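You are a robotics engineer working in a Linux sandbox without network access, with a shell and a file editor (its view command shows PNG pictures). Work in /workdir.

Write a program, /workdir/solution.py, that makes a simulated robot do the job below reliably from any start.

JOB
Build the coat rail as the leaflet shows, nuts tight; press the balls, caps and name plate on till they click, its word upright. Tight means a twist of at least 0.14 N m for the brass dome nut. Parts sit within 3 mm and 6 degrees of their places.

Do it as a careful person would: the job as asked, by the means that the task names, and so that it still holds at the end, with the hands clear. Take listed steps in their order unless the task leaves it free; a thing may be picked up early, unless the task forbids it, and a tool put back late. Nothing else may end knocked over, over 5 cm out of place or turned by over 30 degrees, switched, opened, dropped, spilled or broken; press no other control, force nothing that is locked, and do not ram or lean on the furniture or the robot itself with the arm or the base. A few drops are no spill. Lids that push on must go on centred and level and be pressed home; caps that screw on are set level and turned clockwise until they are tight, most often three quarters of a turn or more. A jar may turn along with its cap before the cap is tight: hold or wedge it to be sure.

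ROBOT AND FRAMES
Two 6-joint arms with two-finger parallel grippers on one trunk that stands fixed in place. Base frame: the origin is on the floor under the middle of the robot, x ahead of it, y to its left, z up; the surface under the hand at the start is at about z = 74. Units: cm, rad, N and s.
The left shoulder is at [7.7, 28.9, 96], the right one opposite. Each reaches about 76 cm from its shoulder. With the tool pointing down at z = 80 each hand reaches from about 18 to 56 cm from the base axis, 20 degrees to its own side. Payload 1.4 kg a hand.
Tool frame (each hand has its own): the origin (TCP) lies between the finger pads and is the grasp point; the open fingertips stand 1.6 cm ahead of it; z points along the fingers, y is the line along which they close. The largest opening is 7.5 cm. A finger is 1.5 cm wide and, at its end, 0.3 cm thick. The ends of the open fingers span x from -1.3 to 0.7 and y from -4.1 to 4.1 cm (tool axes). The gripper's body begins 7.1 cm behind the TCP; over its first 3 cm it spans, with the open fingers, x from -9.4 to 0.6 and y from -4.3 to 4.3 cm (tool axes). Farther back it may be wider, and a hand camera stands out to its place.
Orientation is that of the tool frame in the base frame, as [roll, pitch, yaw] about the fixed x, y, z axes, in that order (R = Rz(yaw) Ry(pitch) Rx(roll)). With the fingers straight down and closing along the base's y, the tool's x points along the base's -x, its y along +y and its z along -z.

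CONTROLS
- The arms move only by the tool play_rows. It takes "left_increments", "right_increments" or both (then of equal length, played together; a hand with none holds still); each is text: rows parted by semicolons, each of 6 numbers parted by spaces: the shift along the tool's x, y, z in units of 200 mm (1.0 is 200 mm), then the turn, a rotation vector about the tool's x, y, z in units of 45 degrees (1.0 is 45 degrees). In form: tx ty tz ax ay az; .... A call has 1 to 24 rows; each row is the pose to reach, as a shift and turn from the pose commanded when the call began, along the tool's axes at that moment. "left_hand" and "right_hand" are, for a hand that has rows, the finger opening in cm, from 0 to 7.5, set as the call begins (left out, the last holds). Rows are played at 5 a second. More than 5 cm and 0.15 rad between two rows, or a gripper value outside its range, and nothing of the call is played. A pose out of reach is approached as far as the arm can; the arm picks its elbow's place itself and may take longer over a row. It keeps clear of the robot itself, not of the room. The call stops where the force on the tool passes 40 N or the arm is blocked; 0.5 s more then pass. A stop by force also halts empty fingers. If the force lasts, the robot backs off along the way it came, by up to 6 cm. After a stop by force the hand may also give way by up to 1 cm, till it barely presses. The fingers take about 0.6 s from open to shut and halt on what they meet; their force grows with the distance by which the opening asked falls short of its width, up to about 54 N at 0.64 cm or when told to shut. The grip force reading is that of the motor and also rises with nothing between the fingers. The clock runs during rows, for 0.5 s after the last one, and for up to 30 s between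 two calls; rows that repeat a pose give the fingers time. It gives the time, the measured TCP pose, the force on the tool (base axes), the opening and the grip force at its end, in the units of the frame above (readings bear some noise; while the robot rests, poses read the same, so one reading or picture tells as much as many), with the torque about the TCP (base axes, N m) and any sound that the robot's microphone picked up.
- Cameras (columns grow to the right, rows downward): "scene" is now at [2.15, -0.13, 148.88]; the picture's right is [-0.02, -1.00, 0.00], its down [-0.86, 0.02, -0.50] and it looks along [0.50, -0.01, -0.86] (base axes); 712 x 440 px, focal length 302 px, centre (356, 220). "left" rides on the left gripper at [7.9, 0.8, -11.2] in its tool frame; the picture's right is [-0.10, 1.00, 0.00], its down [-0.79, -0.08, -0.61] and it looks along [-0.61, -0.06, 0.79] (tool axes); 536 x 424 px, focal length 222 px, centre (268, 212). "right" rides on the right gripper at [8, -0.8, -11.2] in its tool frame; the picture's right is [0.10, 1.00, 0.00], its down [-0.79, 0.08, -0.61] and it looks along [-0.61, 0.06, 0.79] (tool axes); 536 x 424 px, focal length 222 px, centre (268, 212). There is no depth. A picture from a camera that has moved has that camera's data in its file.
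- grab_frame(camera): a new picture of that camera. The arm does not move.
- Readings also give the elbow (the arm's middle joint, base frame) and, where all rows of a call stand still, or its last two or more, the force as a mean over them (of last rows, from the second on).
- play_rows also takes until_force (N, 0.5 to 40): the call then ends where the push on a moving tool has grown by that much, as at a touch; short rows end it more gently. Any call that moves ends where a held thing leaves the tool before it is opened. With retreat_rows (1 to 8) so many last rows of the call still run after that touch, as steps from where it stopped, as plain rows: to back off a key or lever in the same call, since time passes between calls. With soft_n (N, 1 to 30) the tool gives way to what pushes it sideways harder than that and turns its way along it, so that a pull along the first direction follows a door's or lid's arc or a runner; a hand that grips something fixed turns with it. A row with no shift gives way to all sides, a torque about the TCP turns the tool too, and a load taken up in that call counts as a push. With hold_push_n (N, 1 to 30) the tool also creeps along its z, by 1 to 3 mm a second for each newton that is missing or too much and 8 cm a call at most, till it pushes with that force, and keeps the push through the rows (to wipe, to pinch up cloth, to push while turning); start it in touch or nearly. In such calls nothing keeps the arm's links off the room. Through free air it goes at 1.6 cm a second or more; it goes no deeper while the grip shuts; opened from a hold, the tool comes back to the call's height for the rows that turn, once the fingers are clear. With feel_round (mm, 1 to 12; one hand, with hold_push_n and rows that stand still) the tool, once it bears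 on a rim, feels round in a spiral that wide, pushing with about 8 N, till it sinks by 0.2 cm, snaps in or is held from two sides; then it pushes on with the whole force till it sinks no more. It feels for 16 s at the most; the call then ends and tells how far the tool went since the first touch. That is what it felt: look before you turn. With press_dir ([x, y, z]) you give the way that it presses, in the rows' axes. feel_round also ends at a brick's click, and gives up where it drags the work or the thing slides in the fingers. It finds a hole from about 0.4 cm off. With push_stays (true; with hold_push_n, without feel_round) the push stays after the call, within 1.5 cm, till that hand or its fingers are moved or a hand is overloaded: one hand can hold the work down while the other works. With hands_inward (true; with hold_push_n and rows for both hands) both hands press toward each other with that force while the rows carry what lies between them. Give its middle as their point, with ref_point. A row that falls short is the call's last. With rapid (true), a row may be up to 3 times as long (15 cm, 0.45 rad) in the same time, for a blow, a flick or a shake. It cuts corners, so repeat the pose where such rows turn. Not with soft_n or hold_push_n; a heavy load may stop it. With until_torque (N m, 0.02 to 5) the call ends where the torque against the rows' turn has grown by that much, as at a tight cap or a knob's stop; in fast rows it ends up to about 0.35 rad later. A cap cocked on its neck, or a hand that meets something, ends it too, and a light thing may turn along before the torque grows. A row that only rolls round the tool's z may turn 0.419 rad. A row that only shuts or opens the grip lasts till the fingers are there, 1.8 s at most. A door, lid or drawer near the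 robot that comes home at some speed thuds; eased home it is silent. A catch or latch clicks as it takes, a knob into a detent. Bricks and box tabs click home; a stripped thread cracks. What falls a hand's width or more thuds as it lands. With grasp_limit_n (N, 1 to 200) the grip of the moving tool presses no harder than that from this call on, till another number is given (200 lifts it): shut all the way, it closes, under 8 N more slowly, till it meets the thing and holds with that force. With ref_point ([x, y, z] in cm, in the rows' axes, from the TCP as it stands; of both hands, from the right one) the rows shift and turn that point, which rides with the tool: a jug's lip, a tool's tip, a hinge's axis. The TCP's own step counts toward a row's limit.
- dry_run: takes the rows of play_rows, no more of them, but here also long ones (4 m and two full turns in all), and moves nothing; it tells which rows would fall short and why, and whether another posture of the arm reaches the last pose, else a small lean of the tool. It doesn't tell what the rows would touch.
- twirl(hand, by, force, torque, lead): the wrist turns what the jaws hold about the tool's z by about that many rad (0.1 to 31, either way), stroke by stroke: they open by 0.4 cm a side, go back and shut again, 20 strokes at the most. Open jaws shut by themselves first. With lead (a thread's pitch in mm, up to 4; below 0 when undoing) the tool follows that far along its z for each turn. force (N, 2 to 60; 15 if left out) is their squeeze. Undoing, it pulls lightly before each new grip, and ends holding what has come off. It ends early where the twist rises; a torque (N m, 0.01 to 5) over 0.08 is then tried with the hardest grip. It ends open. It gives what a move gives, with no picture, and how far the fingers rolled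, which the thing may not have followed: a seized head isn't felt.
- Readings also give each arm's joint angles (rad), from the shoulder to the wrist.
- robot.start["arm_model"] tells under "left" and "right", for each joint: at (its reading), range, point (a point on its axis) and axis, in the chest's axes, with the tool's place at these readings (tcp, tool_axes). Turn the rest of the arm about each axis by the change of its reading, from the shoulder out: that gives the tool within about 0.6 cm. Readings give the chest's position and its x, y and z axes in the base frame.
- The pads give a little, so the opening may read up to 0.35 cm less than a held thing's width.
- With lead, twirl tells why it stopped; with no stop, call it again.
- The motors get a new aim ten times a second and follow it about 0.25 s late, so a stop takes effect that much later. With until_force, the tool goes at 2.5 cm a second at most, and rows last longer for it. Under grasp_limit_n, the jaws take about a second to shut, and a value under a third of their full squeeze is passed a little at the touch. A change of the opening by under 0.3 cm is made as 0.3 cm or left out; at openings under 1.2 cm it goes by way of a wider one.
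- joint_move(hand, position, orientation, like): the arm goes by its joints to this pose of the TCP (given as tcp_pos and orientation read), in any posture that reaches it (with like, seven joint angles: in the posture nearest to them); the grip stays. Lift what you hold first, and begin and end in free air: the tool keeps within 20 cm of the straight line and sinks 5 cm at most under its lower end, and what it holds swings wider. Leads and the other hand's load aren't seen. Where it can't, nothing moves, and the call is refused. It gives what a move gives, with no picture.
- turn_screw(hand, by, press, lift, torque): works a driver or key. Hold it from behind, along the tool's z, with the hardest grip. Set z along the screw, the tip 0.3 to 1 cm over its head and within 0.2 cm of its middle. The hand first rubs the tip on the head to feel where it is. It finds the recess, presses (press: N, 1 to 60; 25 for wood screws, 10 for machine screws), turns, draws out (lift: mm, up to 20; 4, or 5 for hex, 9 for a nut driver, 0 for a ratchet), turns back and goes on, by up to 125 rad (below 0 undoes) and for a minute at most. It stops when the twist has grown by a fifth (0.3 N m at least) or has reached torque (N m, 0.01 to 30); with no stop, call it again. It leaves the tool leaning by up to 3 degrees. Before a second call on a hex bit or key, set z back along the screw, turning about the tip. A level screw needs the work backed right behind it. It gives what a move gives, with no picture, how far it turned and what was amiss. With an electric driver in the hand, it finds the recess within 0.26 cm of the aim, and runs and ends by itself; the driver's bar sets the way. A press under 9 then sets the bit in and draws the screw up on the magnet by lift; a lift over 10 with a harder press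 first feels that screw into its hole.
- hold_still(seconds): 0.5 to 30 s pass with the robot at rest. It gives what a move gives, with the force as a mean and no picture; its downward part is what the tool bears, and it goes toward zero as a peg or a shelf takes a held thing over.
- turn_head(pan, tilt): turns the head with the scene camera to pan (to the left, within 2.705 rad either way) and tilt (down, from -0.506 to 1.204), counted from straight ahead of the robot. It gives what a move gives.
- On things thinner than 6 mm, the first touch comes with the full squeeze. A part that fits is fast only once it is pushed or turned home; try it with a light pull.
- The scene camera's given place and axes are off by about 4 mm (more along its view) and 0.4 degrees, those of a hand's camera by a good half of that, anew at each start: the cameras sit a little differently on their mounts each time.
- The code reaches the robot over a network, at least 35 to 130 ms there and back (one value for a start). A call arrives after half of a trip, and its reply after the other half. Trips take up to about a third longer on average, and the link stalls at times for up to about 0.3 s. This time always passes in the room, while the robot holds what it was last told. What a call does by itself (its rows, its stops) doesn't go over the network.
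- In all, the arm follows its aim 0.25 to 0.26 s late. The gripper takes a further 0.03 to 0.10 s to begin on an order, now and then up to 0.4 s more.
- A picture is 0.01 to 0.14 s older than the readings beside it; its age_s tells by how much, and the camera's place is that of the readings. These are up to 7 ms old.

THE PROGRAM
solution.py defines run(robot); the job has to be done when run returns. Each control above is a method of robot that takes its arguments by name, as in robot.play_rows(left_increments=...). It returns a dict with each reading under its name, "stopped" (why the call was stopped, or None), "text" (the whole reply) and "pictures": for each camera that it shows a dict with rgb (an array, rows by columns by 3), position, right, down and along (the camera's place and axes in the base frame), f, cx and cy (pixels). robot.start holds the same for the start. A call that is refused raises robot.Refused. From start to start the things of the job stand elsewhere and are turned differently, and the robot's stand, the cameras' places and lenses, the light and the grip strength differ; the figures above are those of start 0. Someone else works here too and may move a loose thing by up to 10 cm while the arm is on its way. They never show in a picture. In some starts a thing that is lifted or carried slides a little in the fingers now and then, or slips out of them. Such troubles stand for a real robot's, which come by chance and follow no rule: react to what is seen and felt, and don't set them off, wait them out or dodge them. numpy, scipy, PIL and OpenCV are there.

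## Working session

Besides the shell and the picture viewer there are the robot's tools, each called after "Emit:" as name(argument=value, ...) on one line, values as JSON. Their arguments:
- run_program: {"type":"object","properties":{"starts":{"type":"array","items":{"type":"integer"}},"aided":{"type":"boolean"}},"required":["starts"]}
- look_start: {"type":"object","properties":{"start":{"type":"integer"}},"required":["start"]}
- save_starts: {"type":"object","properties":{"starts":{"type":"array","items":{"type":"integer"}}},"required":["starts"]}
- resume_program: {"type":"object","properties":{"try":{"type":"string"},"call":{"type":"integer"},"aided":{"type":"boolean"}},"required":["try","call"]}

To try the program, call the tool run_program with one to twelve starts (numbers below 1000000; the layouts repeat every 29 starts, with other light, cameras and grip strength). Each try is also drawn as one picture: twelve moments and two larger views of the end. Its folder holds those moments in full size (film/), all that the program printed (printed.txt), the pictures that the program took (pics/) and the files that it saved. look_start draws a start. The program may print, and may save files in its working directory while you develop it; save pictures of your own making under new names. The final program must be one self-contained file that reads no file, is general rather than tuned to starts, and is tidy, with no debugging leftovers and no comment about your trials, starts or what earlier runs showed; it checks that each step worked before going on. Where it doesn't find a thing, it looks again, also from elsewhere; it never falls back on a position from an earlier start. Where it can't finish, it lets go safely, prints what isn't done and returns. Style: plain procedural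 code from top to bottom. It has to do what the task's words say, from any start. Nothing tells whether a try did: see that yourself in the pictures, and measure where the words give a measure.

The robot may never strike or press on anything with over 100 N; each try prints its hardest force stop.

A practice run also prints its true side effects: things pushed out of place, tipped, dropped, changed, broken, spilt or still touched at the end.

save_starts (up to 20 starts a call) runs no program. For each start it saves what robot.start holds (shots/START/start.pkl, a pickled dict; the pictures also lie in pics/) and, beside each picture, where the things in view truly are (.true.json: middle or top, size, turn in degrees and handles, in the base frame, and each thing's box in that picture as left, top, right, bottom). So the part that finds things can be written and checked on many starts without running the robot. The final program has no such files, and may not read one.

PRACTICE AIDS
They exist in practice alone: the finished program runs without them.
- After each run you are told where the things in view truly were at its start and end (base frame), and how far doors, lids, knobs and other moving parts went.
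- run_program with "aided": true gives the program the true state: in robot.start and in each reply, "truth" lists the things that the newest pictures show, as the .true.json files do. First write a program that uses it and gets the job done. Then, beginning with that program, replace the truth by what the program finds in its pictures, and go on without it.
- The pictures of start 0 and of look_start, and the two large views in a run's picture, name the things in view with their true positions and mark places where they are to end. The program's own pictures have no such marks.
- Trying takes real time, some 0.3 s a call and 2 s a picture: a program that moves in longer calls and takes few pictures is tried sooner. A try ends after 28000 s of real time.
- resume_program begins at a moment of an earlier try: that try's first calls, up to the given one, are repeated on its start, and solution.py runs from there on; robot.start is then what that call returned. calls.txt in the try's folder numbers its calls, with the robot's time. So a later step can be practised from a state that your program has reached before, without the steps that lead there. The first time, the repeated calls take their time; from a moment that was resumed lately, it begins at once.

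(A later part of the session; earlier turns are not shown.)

```bash
cd /workdir/dev; cat m1_base.py; cat t74.py; cat d_head.py; cat z2.py; cat build.sh
```

```text
"""Builds the coat rail: back plates, hooks, nuts, balls, caps and name plate.

The arms' readings are off by millimetres and degrees, so the program first
calibrates both arms from their own cameras.  Every part is then found with
the head camera, measured with a hand camera just before it is taken, turned
upright on the table where need be, fitted by feel and checked by sight.
Lengths are in cm, angles in rad, forces in N.
"""
from types import SimpleNamespace

import cv2
import numpy as np
from scipy import ndimage, sparse
from scipy.optimize import least_squares, minimize
from scipy.spatial.transform import Rotation

cv2.setNumThreads(1)

# Everything that the program knows about the robot and the table.
W = SimpleNamespace()

TABLE = 74.0
UP = np.array([0.0, 0.0, 1.0])
SIDE = {"left": 1, "right": -1}


class Trouble(Exception):
    """A step did not work."""


# ---------------------------------------------------------------- geometry

def rot(axis, angle):
    """Rotation matrices about a coordinate axis."""
    angle = np.asarray(angle, float)
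    i, j = (axis + 1) % 3, (axis + 2) % 3
    m = np.zeros(angle.shape + (3, 3))
    m[..., axis, axis] = 1
    m[..., i, i] = m[..., j, j] = np.cos(angle)
    m[..., j, i] = np.sin(angle)
    m[..., i, j] = -m[..., j, i]
    return m


def turn(vector):
    return Rotation.from_rotvec(vector).as_matrix()


def turn_of(matrix):
    return Rotation.from_matrix(matrix).as_rotvec()


def pose(position=(0, 0, 0), axes=np.eye(3)):
    """4 x 4 poses from positions and axes (either may be a stack)."""
    position, axes = np.asarray(position, float), np.asarray(axes, float)
    t = np.zeros(np.broadcast_shapes(position.shape[:-1], axes.shape[:-2]) + (4, 4))
    t[..., :3, :3], t[..., :3, 3], t[..., 3, 3] = axes, position, 1
    return t


def inverse(t):
    axes = np.swapaxes(t[..., :3, :3], -1, -2)
    return pose(-(axes @ t[..., :3, 3:])[..., 0], axes)


def apply(t, points):
    """Points of a pose's own frame, in the outer frame."""
    points = np.asarray(points, float)
    if points.ndim == 1:
        return t[..., :3, :3] @ points + t[..., :3, 3]
    return points @ np.swapaxes(t[..., :3, :3], -1, -2) + t[..., None, :3, 3]


def shifted(t, by):
    """A pose moved along the base axes."""
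    return pose(t[..., :3, 3] + by, t[..., :3, :3])


def unit(v):
    return v / (np.linalg.norm(v, axis=-1, keepdims=True) + 1e-12)


def wrap(angle):
    return (angle + np.pi) % (2 * np.pi) - np.pi


def yaw_of(t):
    return np.arctan2(t[..., 1, 0], t[..., 0, 0])


def pointing(yaw, pitch=0.0, lean=0.0):
    """Tool axes: fingers down, facing yaw, pitched that way and leant sideways."""
    return rot(2, yaw) @ rot(1, -np.asarray(pitch)) @ rot(0, lean) @ np.diag([-1.0, 1, -1])


# -------------------------------------------------------------- kinematics
# Joints: azimuth, shoulder, elbow, wrist pitch, wrist lean, wrist roll.

UPPER_ARM, FOREARM, WRIST, HAND = 26.4, np.array([-6, 0, 24.5]), 7.4, np.array([4.4, 0, 16.63])
STRAIGHT = np.arctan2(-FOREARM[0], FOREARM[2])
LOWEST = np.array([-2.4, -0.7, 0.52, -1.5, -1.2, -2.0])
HIGHEST = np.array([2.4, 1.9, 2.5, 1.5, 1.2, 2.0])
STIFFNESS = np.array([330, 380, 250, 15, 12.5, 10])
# Where a hand's camera sits in the tool frame, before calibration.
MOUNT = {"left": pose([7.95, 0.78, -11.21], turn([-0.4965, -0.548, 1.6012])),
         "right": pose([7.95, -0.78, -11.21], turn([-0.533, -0.4838, 1.415]))}


def arm_base(hand):
    return np.array([6.0, 30.0 * SIDE[hand], 96.0])


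def outness(points):
    """How far points lie from the axis of the nearer arm."""
    return np.hypot(points[..., 0] - 6, np.abs(points[..., 1]) - 30)


def forward(hand, q):
    axes = rot(2, q[..., 0])
    p = arm_base(hand) + axes @ [2.0, 0, 0]
    for joint, link in ((1, UPPER_ARM * UP), (2, FOREARM), (3, WRIST * UP)):
        axes = axes @ rot(1, q[..., joint])
        p = p + axes @ link
    axes = axes @ rot(0, q[..., 4]) @ rot(2, q[..., 5])
    return pose(p + axes @ HAND, axes)


def backward(hand, t):
    """Joint angles for tool poses; the arm is stretched out where they are out of reach."""
    w = apply(t, -HAND) - arm_base(hand)
    azimuth = np.arctan2(w[..., 1], w[..., 0])
    m = rot(2, -azimuth) @ t[..., :3, :3]
    pitch = np.arctan2(m[..., 0, 2], m[..., 2, 2]) % (2 * np.pi)
    x = np.hypot(w[..., 0], w[..., 1]) - 2 - WRIST * np.sin(pitch)
    z = w[..., 2] - WRIST * np.cos(pitch)
    fore = np.linalg.norm(FOREARM)
    cosine = (x * x + z * z - UPPER_ARM ** 2 - fore ** 2) / (2 * UPPER_ARM * fore)
    bend = np.arccos(np.clip(cosine, -1, 1))
    shoulder = np.arctan2(x, z) - np.arctan2(fore * np.sin(bend), UPPER_ARM + fore * np.cos(bend))
    elbow = bend + STRAIGHT
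    return np.stack([azimuth, shoulder, elbow, pitch - shoulder - elbow,
                     -np.arcsin(np.clip(m[..., 1, 2], -1, 1)),
                     np.arctan2(m[..., 1, 0], m[..., 1, 1])], -1)


def sag(q):
    """How far the links hang beyond their motors under their own weight."""
    upper, fore, wrist = np.moveaxis(np.cumsum(q[..., 1:4], -1), -1, 0)
    ahead = (rot(1, wrist) @ rot(0, q[..., 4]))[..., 2]
    load4 = 0.73 * np.sin(wrist) + 0.71 * ahead[..., 0]
    load3 = load4 + 4.57 * np.sin(fore) - 1.12 * np.cos(fore)
    load = np.stack([0 * upper, load3 + 7.75 * np.sin(upper), load3, load4,
                     -0.71 * ahead[..., 1] * np.cos(wrist), 0 * upper], -1)
    return np.radians(load * [0, 0.04, 0.045, 0.31, 0.57, 0]
                      + np.tanh(20 * load) * [0, 0.18, 0.08, 0.105, 0.055, 0])


def offset(errors):
    """How far an arm seems shifted as a whole.

    An arm's errors are 6 joint offsets, the shift and turn of its camera, and
    the shift and tilt of its base.  The readings make up for the shift that
    the joint offsets give the tool in a middling posture."""
    made_up = [[0, 8, 30.4, 24, 0, 0], [-36, 0, 0, 0, 16.6, -4.4], [0, 34, 20, -4.4, 0, 0]] @ errors[:6]
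    return made_up + errors[12:15] + [0.15, 0, -0.13]


def footing(hand, errors):
    tilt = rot(0, errors[15]) @ rot(1, errors[16] - 0.012)
    return pose(arm_base(hand) + offset(errors), tilt) @ pose(-arm_base(hand))


def folded(q, errors, undo=False):
    """Joint angles with the elbow bent by what the offset takes from the reach, the more so the straighter it is."""
    lack = (offset(errors) @ rot(2, q[..., 0])[..., :1])[..., 0] ** 2 / 51.6 ** 2
    bend = q[..., 2] - STRAIGHT
    share = np.sin(bend / 2) ** 2 + 1e-9
    if undo:
        root = np.sqrt(np.maximum((share + lack) ** 2 - 4 * lack, 0))
        share = (share + lack + root) / 2 * (root > 0.7 * np.sqrt(lack)) * (bend > 0)
    else:
        share = np.minimum(share + lack / share - lack, 1)
    return q + (2 * np.arcsin(np.sqrt(share)) - bend)[..., None] * [0, -0.49, 1, -0.51, 0, 0]


def true_pose(hand, q, errors=None):
    """The tool's true pose at these motor angles."""
    errors = W.errors[hand] if errors is None else errors
    q = folded(q, errors) + errors[:6]
    return footing(hand, errors) @ forward(hand, q + sag(q))


def mount(hand, errors=None):
    errors = W.errors[hand] if errors is None else errors
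    return shifted(MOUNT[hand] @ pose(axes=turn(errors[9:12])), errors[6:9])


def motors_for(hand, t):
    errors = W.errors[hand]
    q = backward(hand, inverse(footing(hand, errors)) @ t)
    return folded(q - sag(q) - errors[:6], errors, undo=True)


def joint_room(q):
    """The least distance of the joints from their ends; below 0 is out of reach."""
    return np.minimum(q - LOWEST, HIGHEST - q).min(-1)


def read_pose(hand):
    axes = Rotation.from_euler("xyz", W.reply[hand + "_orientation"]).as_matrix()
    return pose(W.reply[hand + "_tcp_pos"], axes)


def motors(hand):
    return backward(hand, read_pose(hand))


def tool(hand):
    return true_pose(hand, motors(hand))


def force(hand):
    return np.array(W.reply[hand + "_contact_force"], float)


def gap(hand):
    return W.reply[hand + "_finger_gap"]


# ------------------------------------------------------------------ motion

def steps_between(poses):
    """Shift and turn from each pose of a path to the next."""
    shift = np.linalg.norm(np.diff(poses[:, :3, 3], axis=0), axis=1)
    return shift, Rotation.from_matrix((inverse(poses[:-1]) @ poses[1:])[:, :3, :3]).magnitude()


def line(start, end, step=1.0, swing=0.1):
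    """Poses on the straight way from one to the other, without the first."""
    shift, spin = end[:3, 3] - start[:3, 3], turn_of(end[:3, :3] @ start[:3, :3].T)
    n = int(max(np.linalg.norm(shift) / step, np.linalg.norm(spin) / swing) + 0.999) or 1
    part = np.arange(1, n + 1)[:, None] / n
    return pose(start[:3, 3] + part * shift, turn(part * spin) @ start[:3, :3])


def play(hand, path, opening=None, free=True, **options):
    """Plays true tool poses as rows.  Returns whether all of them were played.

    W.aim holds the pose that the motors were last told.  After a move through
    free air it is drawn toward the reading, so that repeating a pose closes in
    on it."""
    rows = forward(hand, motors_for(hand, np.asarray(path)))
    shift, spin = steps_between(np.concatenate([W.aim[hand][None], rows]))
    most = 0.44 if options.get("rapid") else 0.145
    if shift.max() > 4.8 or spin.max() > most:
        ends = zip([W.aim[hand]] + list(rows), rows)
        rows = np.concatenate([line(a, b, 4.8, most) for a, b in ends])
    if opening is not None:
        options[hand + "_hand"] = float(np.clip(opening, 0, 7.5))
    for first in range(0, len(rows), 24):
        batch = rows[first:first + 24]
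        local = inverse(W.aim[hand]) @ batch
        numbers = np.c_[local[:, :3, 3] / 20, turn_of(local[:, :3, :3]) / (np.pi / 4)]
        options[hand + "_increments"] = ";".join(" ".join("%.5f" % x for x in row) for row in numbers)
        W.reply = W.robot.play_rows(**options)
        options.pop(hand + "_hand", None)
        W.snapped |= "snap" in W.reply["text"] or "click" in W.reply["text"]
        if W.reply["stopped"] or "out of reach" in W.reply["text"]:
            W.aim[hand] = read_pose(hand)
            return False
        W.aim[hand] = batch[-1]
    if free:
        reading = read_pose(hand)
        spin = turn_of(reading[:3, :3] @ W.aim[hand][:3, :3].T)
        W.aim[hand] = pose((W.aim[hand][:3, 3] + reading[:3, 3]) / 2, turn(spin / 2) @ W.aim[hand][:3, :3])
    return True


def aimed(hand):
    """The true pose that the hand was last sent to."""
    return true_pose(hand, backward(hand, W.aim[hand]))


def settle(hand, target, within=0.06, point=(0, 0, 0), tries=6):
    """Repeats a pose in free air till a point of the tool rests that near its place."""
    for _ in range(tries):
        if np.linalg.norm((apply(tool(hand), point) - apply(target, point)) * [1, 1, 0.6]) < within:
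            break
        play(hand, [target])


def pushing(hand, t, push):
    """The pose to send a hand to, for its soft joints to hold the tool at t and to push with this force."""
    q = motors_for(hand, t)
    levers = (true_pose(hand, q + 0.01 * np.eye(6)) - true_pose(hand, q))[:, :3, 3]
    return true_pose(hand, q + levers @ push / STIFFNESS)


def parking(hand):
    """A pose that leaves the head's view free.  A wall stands close on the right."""
    yaw, out = (1.6, 32) if hand == "left" else (-0.45, 22)
    return pose(arm_base(hand) + rot(2, yaw) @ [out, 0, 2], pointing(yaw, 0.1))


def begin(robot):
    W.robot, W.reply = robot, robot.start
    W.errors = {hand: np.zeros(17) for hand in SIDE}
    W.aim = {hand: read_pose(hand) for hand in SIDE}
    W.head_error = np.zeros(6)
    W.parts, W.fitted, W.held, W.working = [], [], None, None
    # Whether the part of the present step has gone on, whether it snapped, and where it was last lost.
    W.fast, W.snapped, W.lost = False, False, None
    # What was taken for a part from afar, but was none.
    W.mirages = []
    # After a mishap, choices are varied at random by this whim.
    W.rng, W.whim = np.random.default_rng(0), 0.0
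from t47 import *
def pit(g): return np.round(np.degrees(np.arctan2(-g[...,2,0],-g[...,2,2]))).astype(int)
for call,kind,k,c,yaw in ((569,'hook',3,(62.14,49.38),161),(2083,'name',0,(45.94,-13.6),96)):
    load_state('037_start9',call); W.held=None; W.whim=0
    p=SimpleNamespace(kind=kind,colour=None,pose=resting(kind,rot(2,np.radians(yaw)),np.array([*c,74.])))
    W.parts=[q for q in W.parts if np.linalg.norm(middle_of(q)-middle_of(p))>2 and q.kind!=kind]+[p]
    seat=W.rail@on_rail(kind,k); G=GRIPS[kind]; B=obstacles(p)
    ts=np.array([seat_effort(h,kind,seat,G,B).min(1) for h in SIDE])
    print(kind,'seat',seat[:3,3],[offset(W.errors[h]).round(2) for h in SIDE])
    for h,g in zip(*np.nonzero(np.isfinite(ts))): print('  ',h,g,G.width[g],desc(G.pose[g]),ts[h,g].round(2),reach_room(list(SIDE)[h],seat@G.pose[g]).round(3))
    for g in np.flatnonzero(G.final):
        if 35<abs(pit(G.pose[g]))<65 and G.pose[g][0,2]>0:
            t=seat@G.pose[g]; print('    cand',g,G.width[g],desc(t),[(reach_room(h,t).round(2),reach_room(h,shifted(t,2.5*UP)).round(2)) for h in SIDE],hand_room(t[None],G.width[g]+.7,B,(.3,1.2,2.4)).round(2), 'on table',hand_room((pose([40,0,74])@G.pose[g])[None],G.width[g]+1.6,B[:1],stride=3).round(2),level_grip(pose([40,0,74])@G.pose[g],74))
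    places,onward,to_put=staging(p,ts,B)
    print(' to_put finite',np.isfinite(to_put).sum(1),'onward',np.isfinite(onward).sum(),'take',np.isfinite(take_effort(p,SIDE,B)[1]).sum((1,2)))


import pickle, time, os, sys, traceback
np.set_printoptions(precision=3, suppress=True, linewidth=200)
D = SimpleNamespace(calls=0, log=None, views=[], rows=[], t0=time.time())


def note(*a):
    if D.log is None:
        D.log = open("log.txt", "a") if "/runs/" in os.getcwd() else sys.stdout
    clock = W.reply["clock"] if hasattr(W, "reply") else 0
    print("[%d %.0f]" % (D.calls, clock), *[("%.3f" % x if isinstance(x, float) else x) for x in a], file=D.log, flush=True)


class _Proxy:
    def __init__(self, robot):
        self._r, self.start, self.Refused = robot, robot.start, robot.Refused

    def __getattr__(self, name):
        f = getattr(self._r, name)

        def call(**k):
            r = f(**k)
            D.calls += 1
            ex = [l for l in r["text"].split("\n") if not l.startswith(("clock", "left_", "right_", "chest", "head pan", "left joints allow", "right joints allow", "taken", "hardest press", "stops so far"))]
            if ex and name != "grab_frame":
                note("   >>", name, {a: b for a, b in k.items() if "increments" not in a}, ex)
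            if r.get("truth"):
                D.truth = r["truth"]
            return r
        return call


_grab = grab


def grab(camera):
    v = _grab(camera)
    v.n = len(D.views)
    v.tag = getattr(D, "tag", "")
    v.truth = getattr(D, "truth", None)
    D.views.append({k: x for k, x in vars(v).items() if k != "rgb"})
    v.errors = D.views[-1]["errors"] = dict(W.errors)
    return v


def desc(t):
    return 'yaw %.0f pitch %.0f' % (np.degrees(np.arctan2(-t[0, 1], t[1, 1])), np.degrees(np.arctan2(-t[2, 0], -t[2, 2])))


def truth(t, kind):
    c = apply(t, MIDDLE[kind])
    T = [a for a in getattr(D, "truth", None) or [] if dict(plate="back", name="name").get(kind, kind) in a["name"]]
    if T:
        a = min(T, key=lambda a: np.linalg.norm(a["centre"] - c))
        note("      truth", a["centre"], "err", (c - a["centre"]).round(2), "yaw", a["yaw"], "tilt", a["tilt"])


def checkpoint(name):
    os.makedirs("ck", exist_ok=True)
    state = {k: x for k, x in vars(W).items() if k not in ("robot", "reply")}
    state["reply"] = {k: x for k, x in W.reply.items() if k != "pictures"}
    pickle.dump(state, open("ck/%d.pkl" % D.calls, "wb"))
    if name.startswith("done"):
        pickle.dump(D.views, open("views.pkl", "wb"))
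    note("CHECKPOINT", name, "call", D.calls, "cpu %.0f real %.0f" % (time.process_time(), time.time() - D.t0))


def restore(robot, run, call):
    near = max(c for c in (int(f[:-4]) for f in os.listdir("/workdir/runs/%s/ck" % run)) if c <= call)
    W.rng, W.whim, W.mirages, W.snapped = np.random.default_rng(0), 0.0, [], False
    vars(W).update(pickle.load(open("/workdir/runs/%s/ck/%d.pkl" % (run, near), "rb")))
    W.robot = robot
    if "left_tcp_pos" in robot.start:
        was, W.reply = W.reply, robot.start
        for hand in SIDE:
            if near != call or np.abs(np.subtract(was[hand + "_tcp_pos"], W.reply[hand + "_tcp_pos"])).max() > 0.4:
                W.aim[hand] = read_pose(hand)
    D.calls = call


def harness(robot, main):
    try:
        main(_Proxy(robot))
    except Exception:
        note(traceback.format_exc())
        print("CRASH", traceback.format_exc()[-300:])
    finally:
        pickle.dump(D.views, open("views.pkl", "wb"))
        pickle.dump(D.rows, open("rows.pkl", "wb"))
        note("END cpu %.0f real %.0f" % (time.process_time(), time.time() - D.t0))


def load_views(run, which=None):
    import glob
    meta = pickle.load(open("/workdir/runs/%s/views.pkl" % run, "rb"))
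    files = [f for f in sorted(glob.glob("/workdir/runs/%s/pics/*.png" % run), key=lambda f: int(os.path.basename(f).split("_")[0])) if not os.path.basename(f).startswith("000")]
    files = files[len(files) - len(meta):]
    out = []
    for i, (m, f) in enumerate(zip(meta, files)):
        if which is None or i in which:
            v = SimpleNamespace(**m)
            v.rgb, v.file = cv2.imread(f)[:, :, ::-1].copy(), f
            out.append(v)
    return out


def load_state(run, call=None):
    W.rng, W.whim, W.mirages, W.snapped = np.random.default_rng(0), 0.0, [], False
    calls = sorted(int(f[:-4]) for f in os.listdir("/workdir/runs/%s/ck" % run))
    vars(W).update(pickle.load(open("/workdir/runs/%s/ck/%d.pkl" % (run, calls[0] if call is None else calls[call] if call < 0 else call), "rb")))


def run(robot):
    harness(robot, run_job)
#!/bin/bash
# build.sh main.py : dev build with harness
cd /workdir/dev; cat m[0-9]*.py d_head.py $1 > /workdir/solution.py; cat m[0-9]*.py d_head.py > lib.py
```

```bash
cd /workdir/dev; cat m7_space.py; cat t47.py; cat t63.py; cat t14.py
```

```text
# ------------------------------------------------- keeping clear of things

def boxes_of(shape, t, rounded=0.0):
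    """Boxes round a shape's pieces: frame, half sizes and the radius of the edges."""
    halves = [np.ptp(piece, axis=0) / 2 for piece in shape]
    return [(t @ pose(piece.min(0) + half), half, rounded * half.min()) for piece, half in zip(shape, halves)]


def part_boxes(parts, *but):
    return [box for part in parts if not any(part is one for one in but)
            for box in boxes_of(SHAPES[part.kind], part.pose, 0.8)]


def fixed_boxes():
    boxes = [box for name, shape in FIXTURES.items() for box in boxes_of(shape, getattr(W, name))]
    boxes += boxes_of([slab(1.5, 21.5, 0, 30.5, at=(0.7, 0, 0))], W.leaflet @ pose(axes=rot(1, np.pi / 6)))
    return boxes + boxes_of(BODY, np.eye(4)) + part_boxes(W.fitted)


def obstacles(*but):
    return fixed_boxes() + part_boxes(W.parts, *but)


def hand_balls(opening):
    """Spheres (x, y, z, radius) that fill the fingers, the gripper's body, the wrist and the camera."""
    balls = []
    for z in (1.5, 1.1, 0.6, 0, -0.8, -1.7, -2.8, -4, -5.3):
        least, thin, thick = (np.interp(-z, -FINGER[:, 0], column) for column in FINGER.T[1:])
        n = int((FINGER_EDGE - least - thick) / max(thin, 0.6)) + 2
        row = np.linspace((least + thin / 2, thin / 2), (FINGER_EDGE - thick / 2, thick / 2), n)
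        balls += [(x, side * (opening / 2 + radius), z, radius) for side in (1, -1) for x, radius in row]
    balls += [(x, y, -7.6, 1.6) for x in (-7.9, -5.5, -3.1, -0.8) for y in (-2.9, -1, 1, 2.9)]
    balls += [(-4.4, 0, z, 3.6) for z in (-11, -15, -19, -23)] + [(x, 0, -11.7, 1.1) for x in (0, 2, 4, 6)]
    return np.array(balls + [(8.4, 0, -11.6, 2.0)])


def part_balls(kind, t):
    """Spheres along a part's surface."""
    points = np.concatenate(SHAPES[kind])
    points = points[np.unique(np.round(points / 0.8), axis=0, return_index=True)[1]]
    if kind in ("plate", "name"):
        points = np.concatenate([MIDDLE[kind] + (points - MIDDLE[kind]) * [a, b, 1] for a in (1, 0.4) for b in (1, 0.4)])
    return np.c_[apply(t, points), np.zeros(len(points))]


def clearance(t, balls, boxes, most=2.0):
    """How far spheres that ride on poses stay from the boxes, up to a most."""
    points = apply(t, balls[:, :3]).reshape(-1, 3)
    radii = np.tile(balls[:, 3], len(points) // len(balls))
    least = np.full(len(points), most)
    order = np.argsort(points[:, 2] - radii)
    points, radii = points[order], radii[order]
    low, high = points.min(0) - radii.max(), points.max(0) + radii.max()
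    for frame, half, radius in boxes:
        middle, reach = frame[:3, 3], np.abs(frame[:3, :3]) @ half + most
        if (middle + reach > low).all() and (middle - reach < high).all():
            n = np.searchsorted(points[:, 2] - radii, middle[2] + reach[2])
            near = np.flatnonzero((np.abs(points[:n, 0] - middle[0]) < reach[0] + radii[:n])
                                  & (np.abs(points[:n, 1] - middle[1]) < reach[1] + radii[:n]))
            out = np.abs((points[near] - middle) @ frame[:3, :3]) - half + radius
            far = np.linalg.norm(np.maximum(out, 0), axis=1) + np.minimum(out.max(1), 0) - radius - radii[near]
            least[order[near]] = np.minimum(least[order[near]], far)
    return least.reshape(t.shape[:-2] + (-1,)).min(-1)


def carried_balls(hand, opening=None):
    """The spheres of a hand and of what it holds."""
    balls = hand_balls(gap(hand) if opening is None else opening)
    if W.held and W.held.hand == hand:
        balls = np.r_[balls, part_balls(W.held.kind, W.held.in_hand)]
    return balls


# --------------------------------------------------------------- travelling

def other(hand):
    return "right" if hand == "left" else "left"


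def reach_room(hand, t):
    """How far the joints are from their ends at these poses; below 0 is out of reach or near the other hand."""
    apart = np.linalg.norm((t - parking(other(hand)))[..., :2, 3], axis=-1)
    return np.where(apart > 20, joint_room(motors_for(hand, t)), -1)


def in_reach(hand, t, room=0.05):
    return reach_room(hand, t) > room


def joint_path(hand, corners, step, spin):
    """True poses along straight ways in the joints, spaced evenly in time."""
    fine = np.concatenate([np.linspace(a, b, 30, endpoint=False) for a, b in zip(corners, corners[1:])] + [corners[-1:]])
    shifts, turns = steps_between(true_pose(hand, fine))
    time = np.r_[0, np.cumsum(np.maximum(shifts / step, turns / spin) + 1e-9)]
    paces = np.arange(int(time[-1]) + 3)
    paces = np.minimum(np.minimum(0.5 + 0.5 * paces, 0.2 + 0.35 * paces[::-1]), 1)
    at = np.cumsum(paces) / paces.sum() * time[-1]
    return true_pose(hand, np.stack([np.interp(at, time, joint) for joint in fine.T], 1))


def raised(hand, t, by):
    """Joint angles with the tool that much higher, and drawn in or out as far as the reach requires."""
    outward = unit((t[:3, 3] - arm_base(hand)) * [1, 1, 0])
    q = motors_for(hand, shifted(t, by * UP + np.outer([0, -0.25, 0.25, -0.5, 0.5, -1, 1, -1.5], by * outward)))
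    return q[np.argmax(joint_room(q) > 0)] if (joint_room(q) > 0).any() else motors_for(hand, t)


def route(hand, target, balls, boxes):
    """The joint corners of the lowest way that keeps clear of the boxes, and by how much it does."""
    start, best = aimed(hand), (-np.inf, None)
    ends = np.minimum(clearance(np.array([start, target]), balls, boxes) - 0.25, 1.3)
    heights = np.array([start[2, 3], target[2, 3]])
    for level in [0, *(heights.min() + np.array([1.5, 3, 5, 7, 9, 12, 16, 20, 25]))]:
        rises = np.maximum(level - heights, 0)
        corners = np.array([motors_for(hand, start), raised(hand, start, rises[0]),
                            raised(hand, target, rises[1]), motors_for(hand, target)])
        path = joint_path(hand, corners, 0.8, 0.06)
        away = [np.linalg.norm(path[:, :3, 3] - end[:3, 3], axis=1) for end in (start, target)]
        needed = np.minimum(np.minimum(ends[0] + 0.1 * away[0], ends[1] + 0.1 * away[1]), 1.3)
        spare = (clearance(path, balls, boxes) - needed).min()
        if spare > best[0] + 0.05:
            best = spare, corners
        if spare > 0:
            break
    return best[1], best[0]


def travel(hand, target, opening=None):
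    """Takes a hand to a pose over and round whatever is in the way."""
    if not in_reach(hand, target, 0):
        raise Trouble("a place is out of reach")
    if W.working != hand:
        park()
        W.working = hand
    corners, spare = route(hand, target, carried_balls(hand, opening), obstacles())
    if spare < -1.2:
        raise Trouble("there is no clear way")
    path = joint_path(hand, corners, 3.0 if W.held else 4.5, 0.14)
    if not play(hand, np.r_[path, path[-1:]], opening) and np.linalg.norm((tool(hand) - target)[:3, 3]) > 1.5:
        raise Trouble("the arm was stopped on its way")


def park():
    if W.working:
        travel(W.working, parking(W.working))
    W.working = None


def aimed_at(hand, point, rolls, near, far):
    """Random tool poses with these rolls, whose camera has a point in its free field at such a distance."""
    n, outward = len(rolls), np.arctan2(*(point - arm_base(hand))[1::-1])
    axes = pointing(outward, W.rng.uniform(-0.5, 1.1, n), W.rng.uniform(-0.5, 0.5, n)) @ rot(2, rolls)
    camera = pose(axes=axes) @ mount(hand)
    ray = unit(camera[:, :3, :3] @ W.rng.uniform([-0.5, -0.62, 1], [0.5, -0.42, 1], (n, 3))[..., None] @ [1])
    t = pose(point - ray * W.rng.uniform(near, far, (n, 1)) - camera[:, :3, 3], axes)
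    return t[in_reach(hand, t, 0.08) & (np.abs(motors_for(hand, t)[:, 4]) < 0.45) & (ray[:, 2] < -0.3)]


def viewpoints(hand, point, count, overhead):
    """Tool poses from which a hand's camera has free and well spread views of a point, close by or from high above."""
    t = aimed_at(hand, point, W.rng.uniform(-1.7, 1.7, 2000), *((27, 36) if overhead else (14, 28)))[:500]
    boxes = obstacles()
    t = t[clearance(t, hand_balls(4), boxes) > 1.5] if len(t) else t
    if not len(t):
        raise Trouble("a place cannot be looked at")
    eyes = (t @ mount(hand))[:, :3, 3] - point
    sights = pose(point + unit(eyes)[:, None] * np.arange(2, 12, 0.7)[:, None])
    hidden = clearance(sights, np.zeros((1, 4)), boxes).min(1) < 0.4
    q, last, chosen, steep = motors_for(hand, t), motors(hand), [], unit(eyes)[:, 2]
    cost = np.linalg.norm(eyes, axis=1) / 7 + 3 * hidden + 3 * ramp(steep, 0.55, 0.2) + 2 * ramp(q[:, 2], 1, 0.6)
    for _ in range(count):
        apart = np.arccos(np.clip(unit(eyes) @ unit(eyes[chosen]).T, -1, 1)).min(1, initial=0.9)
        chosen.append(np.argmin(cost + 0.3 * np.abs(q - last).max(1) - 4 * apart - 15 * overhead * steep))
        last = q[chosen[-1]]
    return t[chosen]


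def look_round(hand, point, count, overhead=False):
    views = []
    for t in viewpoints(hand, point, count, overhead):
        travel(hand, t, 4)
        views.append(prepare(grab(hand)))
    return views


def look_from_head():
    park()
    return prepare(grab("scene"))


def calibration_tour(hand):
    """Poses of all kinds from which a hand's camera sees the fixtures."""
    spots = [apply(W.rail, [-2, y * SIDE[hand], 0]) for y in (15, 5, -5)]
    spots += [W.rack[:3, 3], apply(W.rack, [0, 9, 0])] if hand == "left" else [W.board[:3, 3]] * 2
    boxes, poses, n, rng = obstacles(), [], 500, W.rng
    for k, roll in enumerate(np.linspace(-1.7, 1.7, 16)):
        spot = spots[3 * k % 5]
        outward = np.arctan2(*(spot - arm_base(hand))[1::-1])
        axes = pointing(outward, rng.uniform(-0.3, 0.8, n), rng.uniform(-0.35, 0.35, n)) @ rot(2, roll)
        camera = pose(axes=axes) @ MOUNT[hand]
        ray = unit(camera[:, :3, 2] - 0.5 * camera[:, :3, 1])
        t = pose(spot + rng.normal(size=(n, 3)) * [2, 2, 0] - ray * rng.uniform(19, 28, (n, 1)) - camera[:, :3, 3], axes)
        t = t[in_reach(hand, t, 0.1) & (t[:, 2, 3] > 84) & (ray[:, 2] < -0.7)][:40]
        poses += list(t[clearance(t, hand_balls(7.5) + [0, 0, 0, 2.5], boxes) > 1.9][:1]) if len(t) else []
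    return poses


def survey():
    """Finds the fixtures and the parts with the head, which then stays as it is.  Returns its picture."""
    for pan, tilt in ((0.25, 1.0), (0.1, 1.05), (0.4, 0.95), (0.25, 1.15), (0.2, 0.85)):
        W.robot.turn_head(pan=pan, tilt=tilt)
        W.reply = W.robot.hold_still(seconds=0.5)
        view = look_from_head()
        try:
            find_fixtures(view)
        except Trouble:
            continue
        W.parts = find_parts(view)
        return view
    raise Trouble("the rail, the rack or the peg board is not to be seen")


def calibrate():
    """Finds the errors of the arms and the head, and with them the true places of the fixtures."""
    for hand in SIDE:
        play(hand, joint_path(hand, np.array([motors(hand), motors_for(hand, parking(hand))]), 4.5, 0.14))
    views = [survey()]
    for _ in range(3):
        for hand in SIDE:
            for t in calibration_tour(hand):
                try:
                    travel(hand, t)
                    views.append(grab(hand))
                except Trouble:
                    lift(hand, 3)
        if adjust_bundle(views):
            find_fixtures(views[0])
            W.parts = find_parts(views[0])
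            near = [prepare(view) for view in views[1::2]]
            t, quality = fit(near, landmarks(0, 30), W.rail, [0.5, 0.5, 0.15, 1e-3, 1e-3, 0.02], (10, 6, 4, 2.5), slack=5e-4)
            note("rail", (inverse(W.rail) @ t)[:3, 3], yaw_of(t) - yaw_of(W.rail), quality)
            W.rail = t
            return
    raise Trouble("the arms could not be calibrated")
from dv import *
import glob
def simulate(p,seat,n=8):
    txt=''
    for k in range(n):
        w=plan(p,seat,SIDE)
        if w is None: return False,txt+' FAIL(%.0f,%.0f T%.0f Y%.0f)'%(*p.pose[:2,3],np.degrees(np.arccos(min(p.pose[2,2],1))),np.degrees(yaw_of(p.pose)))
        txt+=w.hand[0].upper()+{1.2:'c',.95:'n'}.get(w.grip.width[0],'')
        if w.places is None: return True,txt+'%d'%np.round(np.degrees(np.arctan2(-w.grip.pose[0,2,0],-w.grip.pose[0,2,2])))+'(%.1f)'%w.cost
        tools,c,_=put_effort(w.hand,w.places,w.grip,obstacles(p)); c=c[:,0]+w.onward
        if not np.isfinite(c.min()): return False,txt+' NOPUT'
        P=w.places[c.argmin()]; kind=p.kind; ax=P[:3,2]*[1,1,abs(P[2,2])>.5] if kind in ROUND else None
        if kind in ROUND and abs(P[2,2])>.5: ax=ax*UP+1e-9
        p.pose=resting(kind,tilted(kind,np.zeros(3),ax)[:3,:3],apply(P,MIDDLE[kind])*[1,1,0]+TABLE*UP) if kind in ROUND else P
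    return False,txt+' LOOP'
if __name__=='__main__':
  print(len(GRIPS['hook']))
  for run,call in (('029_start23',421),('029_start28',None)):
    load_state(run,call); W.whim=0; W.held=None; rng=np.random.default_rng(1); base=[p for p in W.parts]
    for i in range(12):
        while True:
            c=np.array([rng.uniform(24,62),rng.uniform(-40,75),TABLE])
            t=resting('hook',rot(2,rng.uniform(0,6.3))@RESTS['hook'][rng.integers(1,3)],c)
            W.parts=base
            if np.linalg.norm((c-arm_base(nearest_hand(c)))[:2])<62 and clearance(pose(.3*UP),part_balls('hook',t),obstacles())>0.1: break
        p=SimpleNamespace(kind='hook',colour=None,pose=t); W.parts=base+[p]; t0=time.time()
        print(c[:2].round(),'r%.0f'%np.linalg.norm((c-arm_base(nearest_hand(c)))[:2]),simulate(p,W.rail@on_rail('hook',3))[1],'%.0fs'%(time.time()-t0),flush=True)
from dv import *
import glob
def draw(run,s,fn=None,extra=()):
    S=5; im=np.full((110*S,170*S,3),255,np.uint8)
    P=lambda p:(np.stack([(100-p[...,1])*S,(110-p[...,0])*S],-1)).astype(np.int32)
    def poly(pts,c,f=False):
        h=cv2.convexHull(P(pts))
        cv2.fillPoly(im,[h],c) if f else cv2.polylines(im,[h],True,c,1)
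    for n,sh in FIXTURES.items():
        for pc in sh: poly(apply(getattr(W,n),pc),(120,80,30))
    poly(apply(W.leaflet,SHEET),(0,0,0))
    for h in SIDE:
        for r in (60,66,70,75): cv2.circle(im,P(arm_base(h)).tolist(),r*S,(200,200,255),1)
    for p in W.parts:
        for pc in SHAPES[p.kind]: poly(apply(p.pose,pc),dict(hook=(0,0,0),nut=(200,160,0),ball=(150,150,150),cap=(200,80,0),name=(0,150,200),plate=(0,200,0))[p.kind],True)
    for a in things(s):
        if any(k in a['name'] for k in('hook','nut','ball','name')): cv2.circle(im,P(np.array(a['centre'])).tolist(),3,(255,0,0),-1)
    cv2.putText(im,str(s),(10,30),0,1,(0,0,0),2)
    return im
if __name__=='__main__':
    ims=[]
    for s in (9,10,20,8):
        load_state('034_start%d'%s,-1); ims.append(draw(None,s))
        print(s,[(a['name'][:5],np.round(a['centre'],1).tolist(),round(a['yaw'])) for a in things(s) if min(np.hypot(a['centre'][0]-6,a['centre'][1]-y) for y in(30,-30))>63 and any(k in a['name'] for k in('hook','nut','ball','name','cap'))], [offset(W.errors[h]).round(1) for h in SIDE])
    save('a',ims,2)
from t47 import *
for s in sys.argv[1].split(','):
    run=sorted(glob.glob('/workdir/runs/03[34]_start%s'%s))[-1].split('/')[-1]; load_state(run,-1); W.rng=np.random.default_rng(0); W.whim=0; W.held=None
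    T=things(int(s)); out=[]; t0=time.time()
    W.parts=[p for p in W.parts if p.kind not in ('nut','ball')]
    for a in T:
        for kind in ('nut','ball'):
            if kind in a['name']: W.parts.append(SimpleNamespace(kind=kind,colour=None,pose=tilted(kind,np.array(a['centre']),rot(2,np.radians(a['yaw']))@rot(1,np.radians(a['tilt']))@UP)))
    for kind,k in STEPS:
        if kind=='ball' and not fitted('hook',k): out.append('nohook'); continue
        local=on_rail(kind,k); seat=W.rail@local
        cands=sorted([p for p in W.parts if p.kind==kind and (kind!='plate' or p.colour==PLATES[k])],key=lambda p:np.linalg.norm((p.pose-seat)[:3,3]))
        txt='' if cands else 'none'
        for p in cands[:1]:
            bl=in_the_way(p)
            for b in bl:
                txt+='[aside %s]'%b.kind; b.pose=resting(b.kind,np.eye(3),free_spots(b.kind,obstacles())[0][0])
            ok,t=simulate(p,seat); txt+=t
            W.parts=without(W.parts,p); p.pose,p.index,p.on_rail=seat,k,local; W.fitted.append(p)
        m=re.search(r'\(([\d.]+)\)$',txt) if (re:=__import__('re')) else None
        if not m or float(m[1])>3 or 'aside' in txt or len(txt)>14: out.append('%s%d:%s'%(kind,k,txt))
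    print(s,'rail %.0f,%.0f'%tuple(W.rail[:2,3]),' '.join(out),'%.0fs'%(time.time()-t0),flush=True)
```

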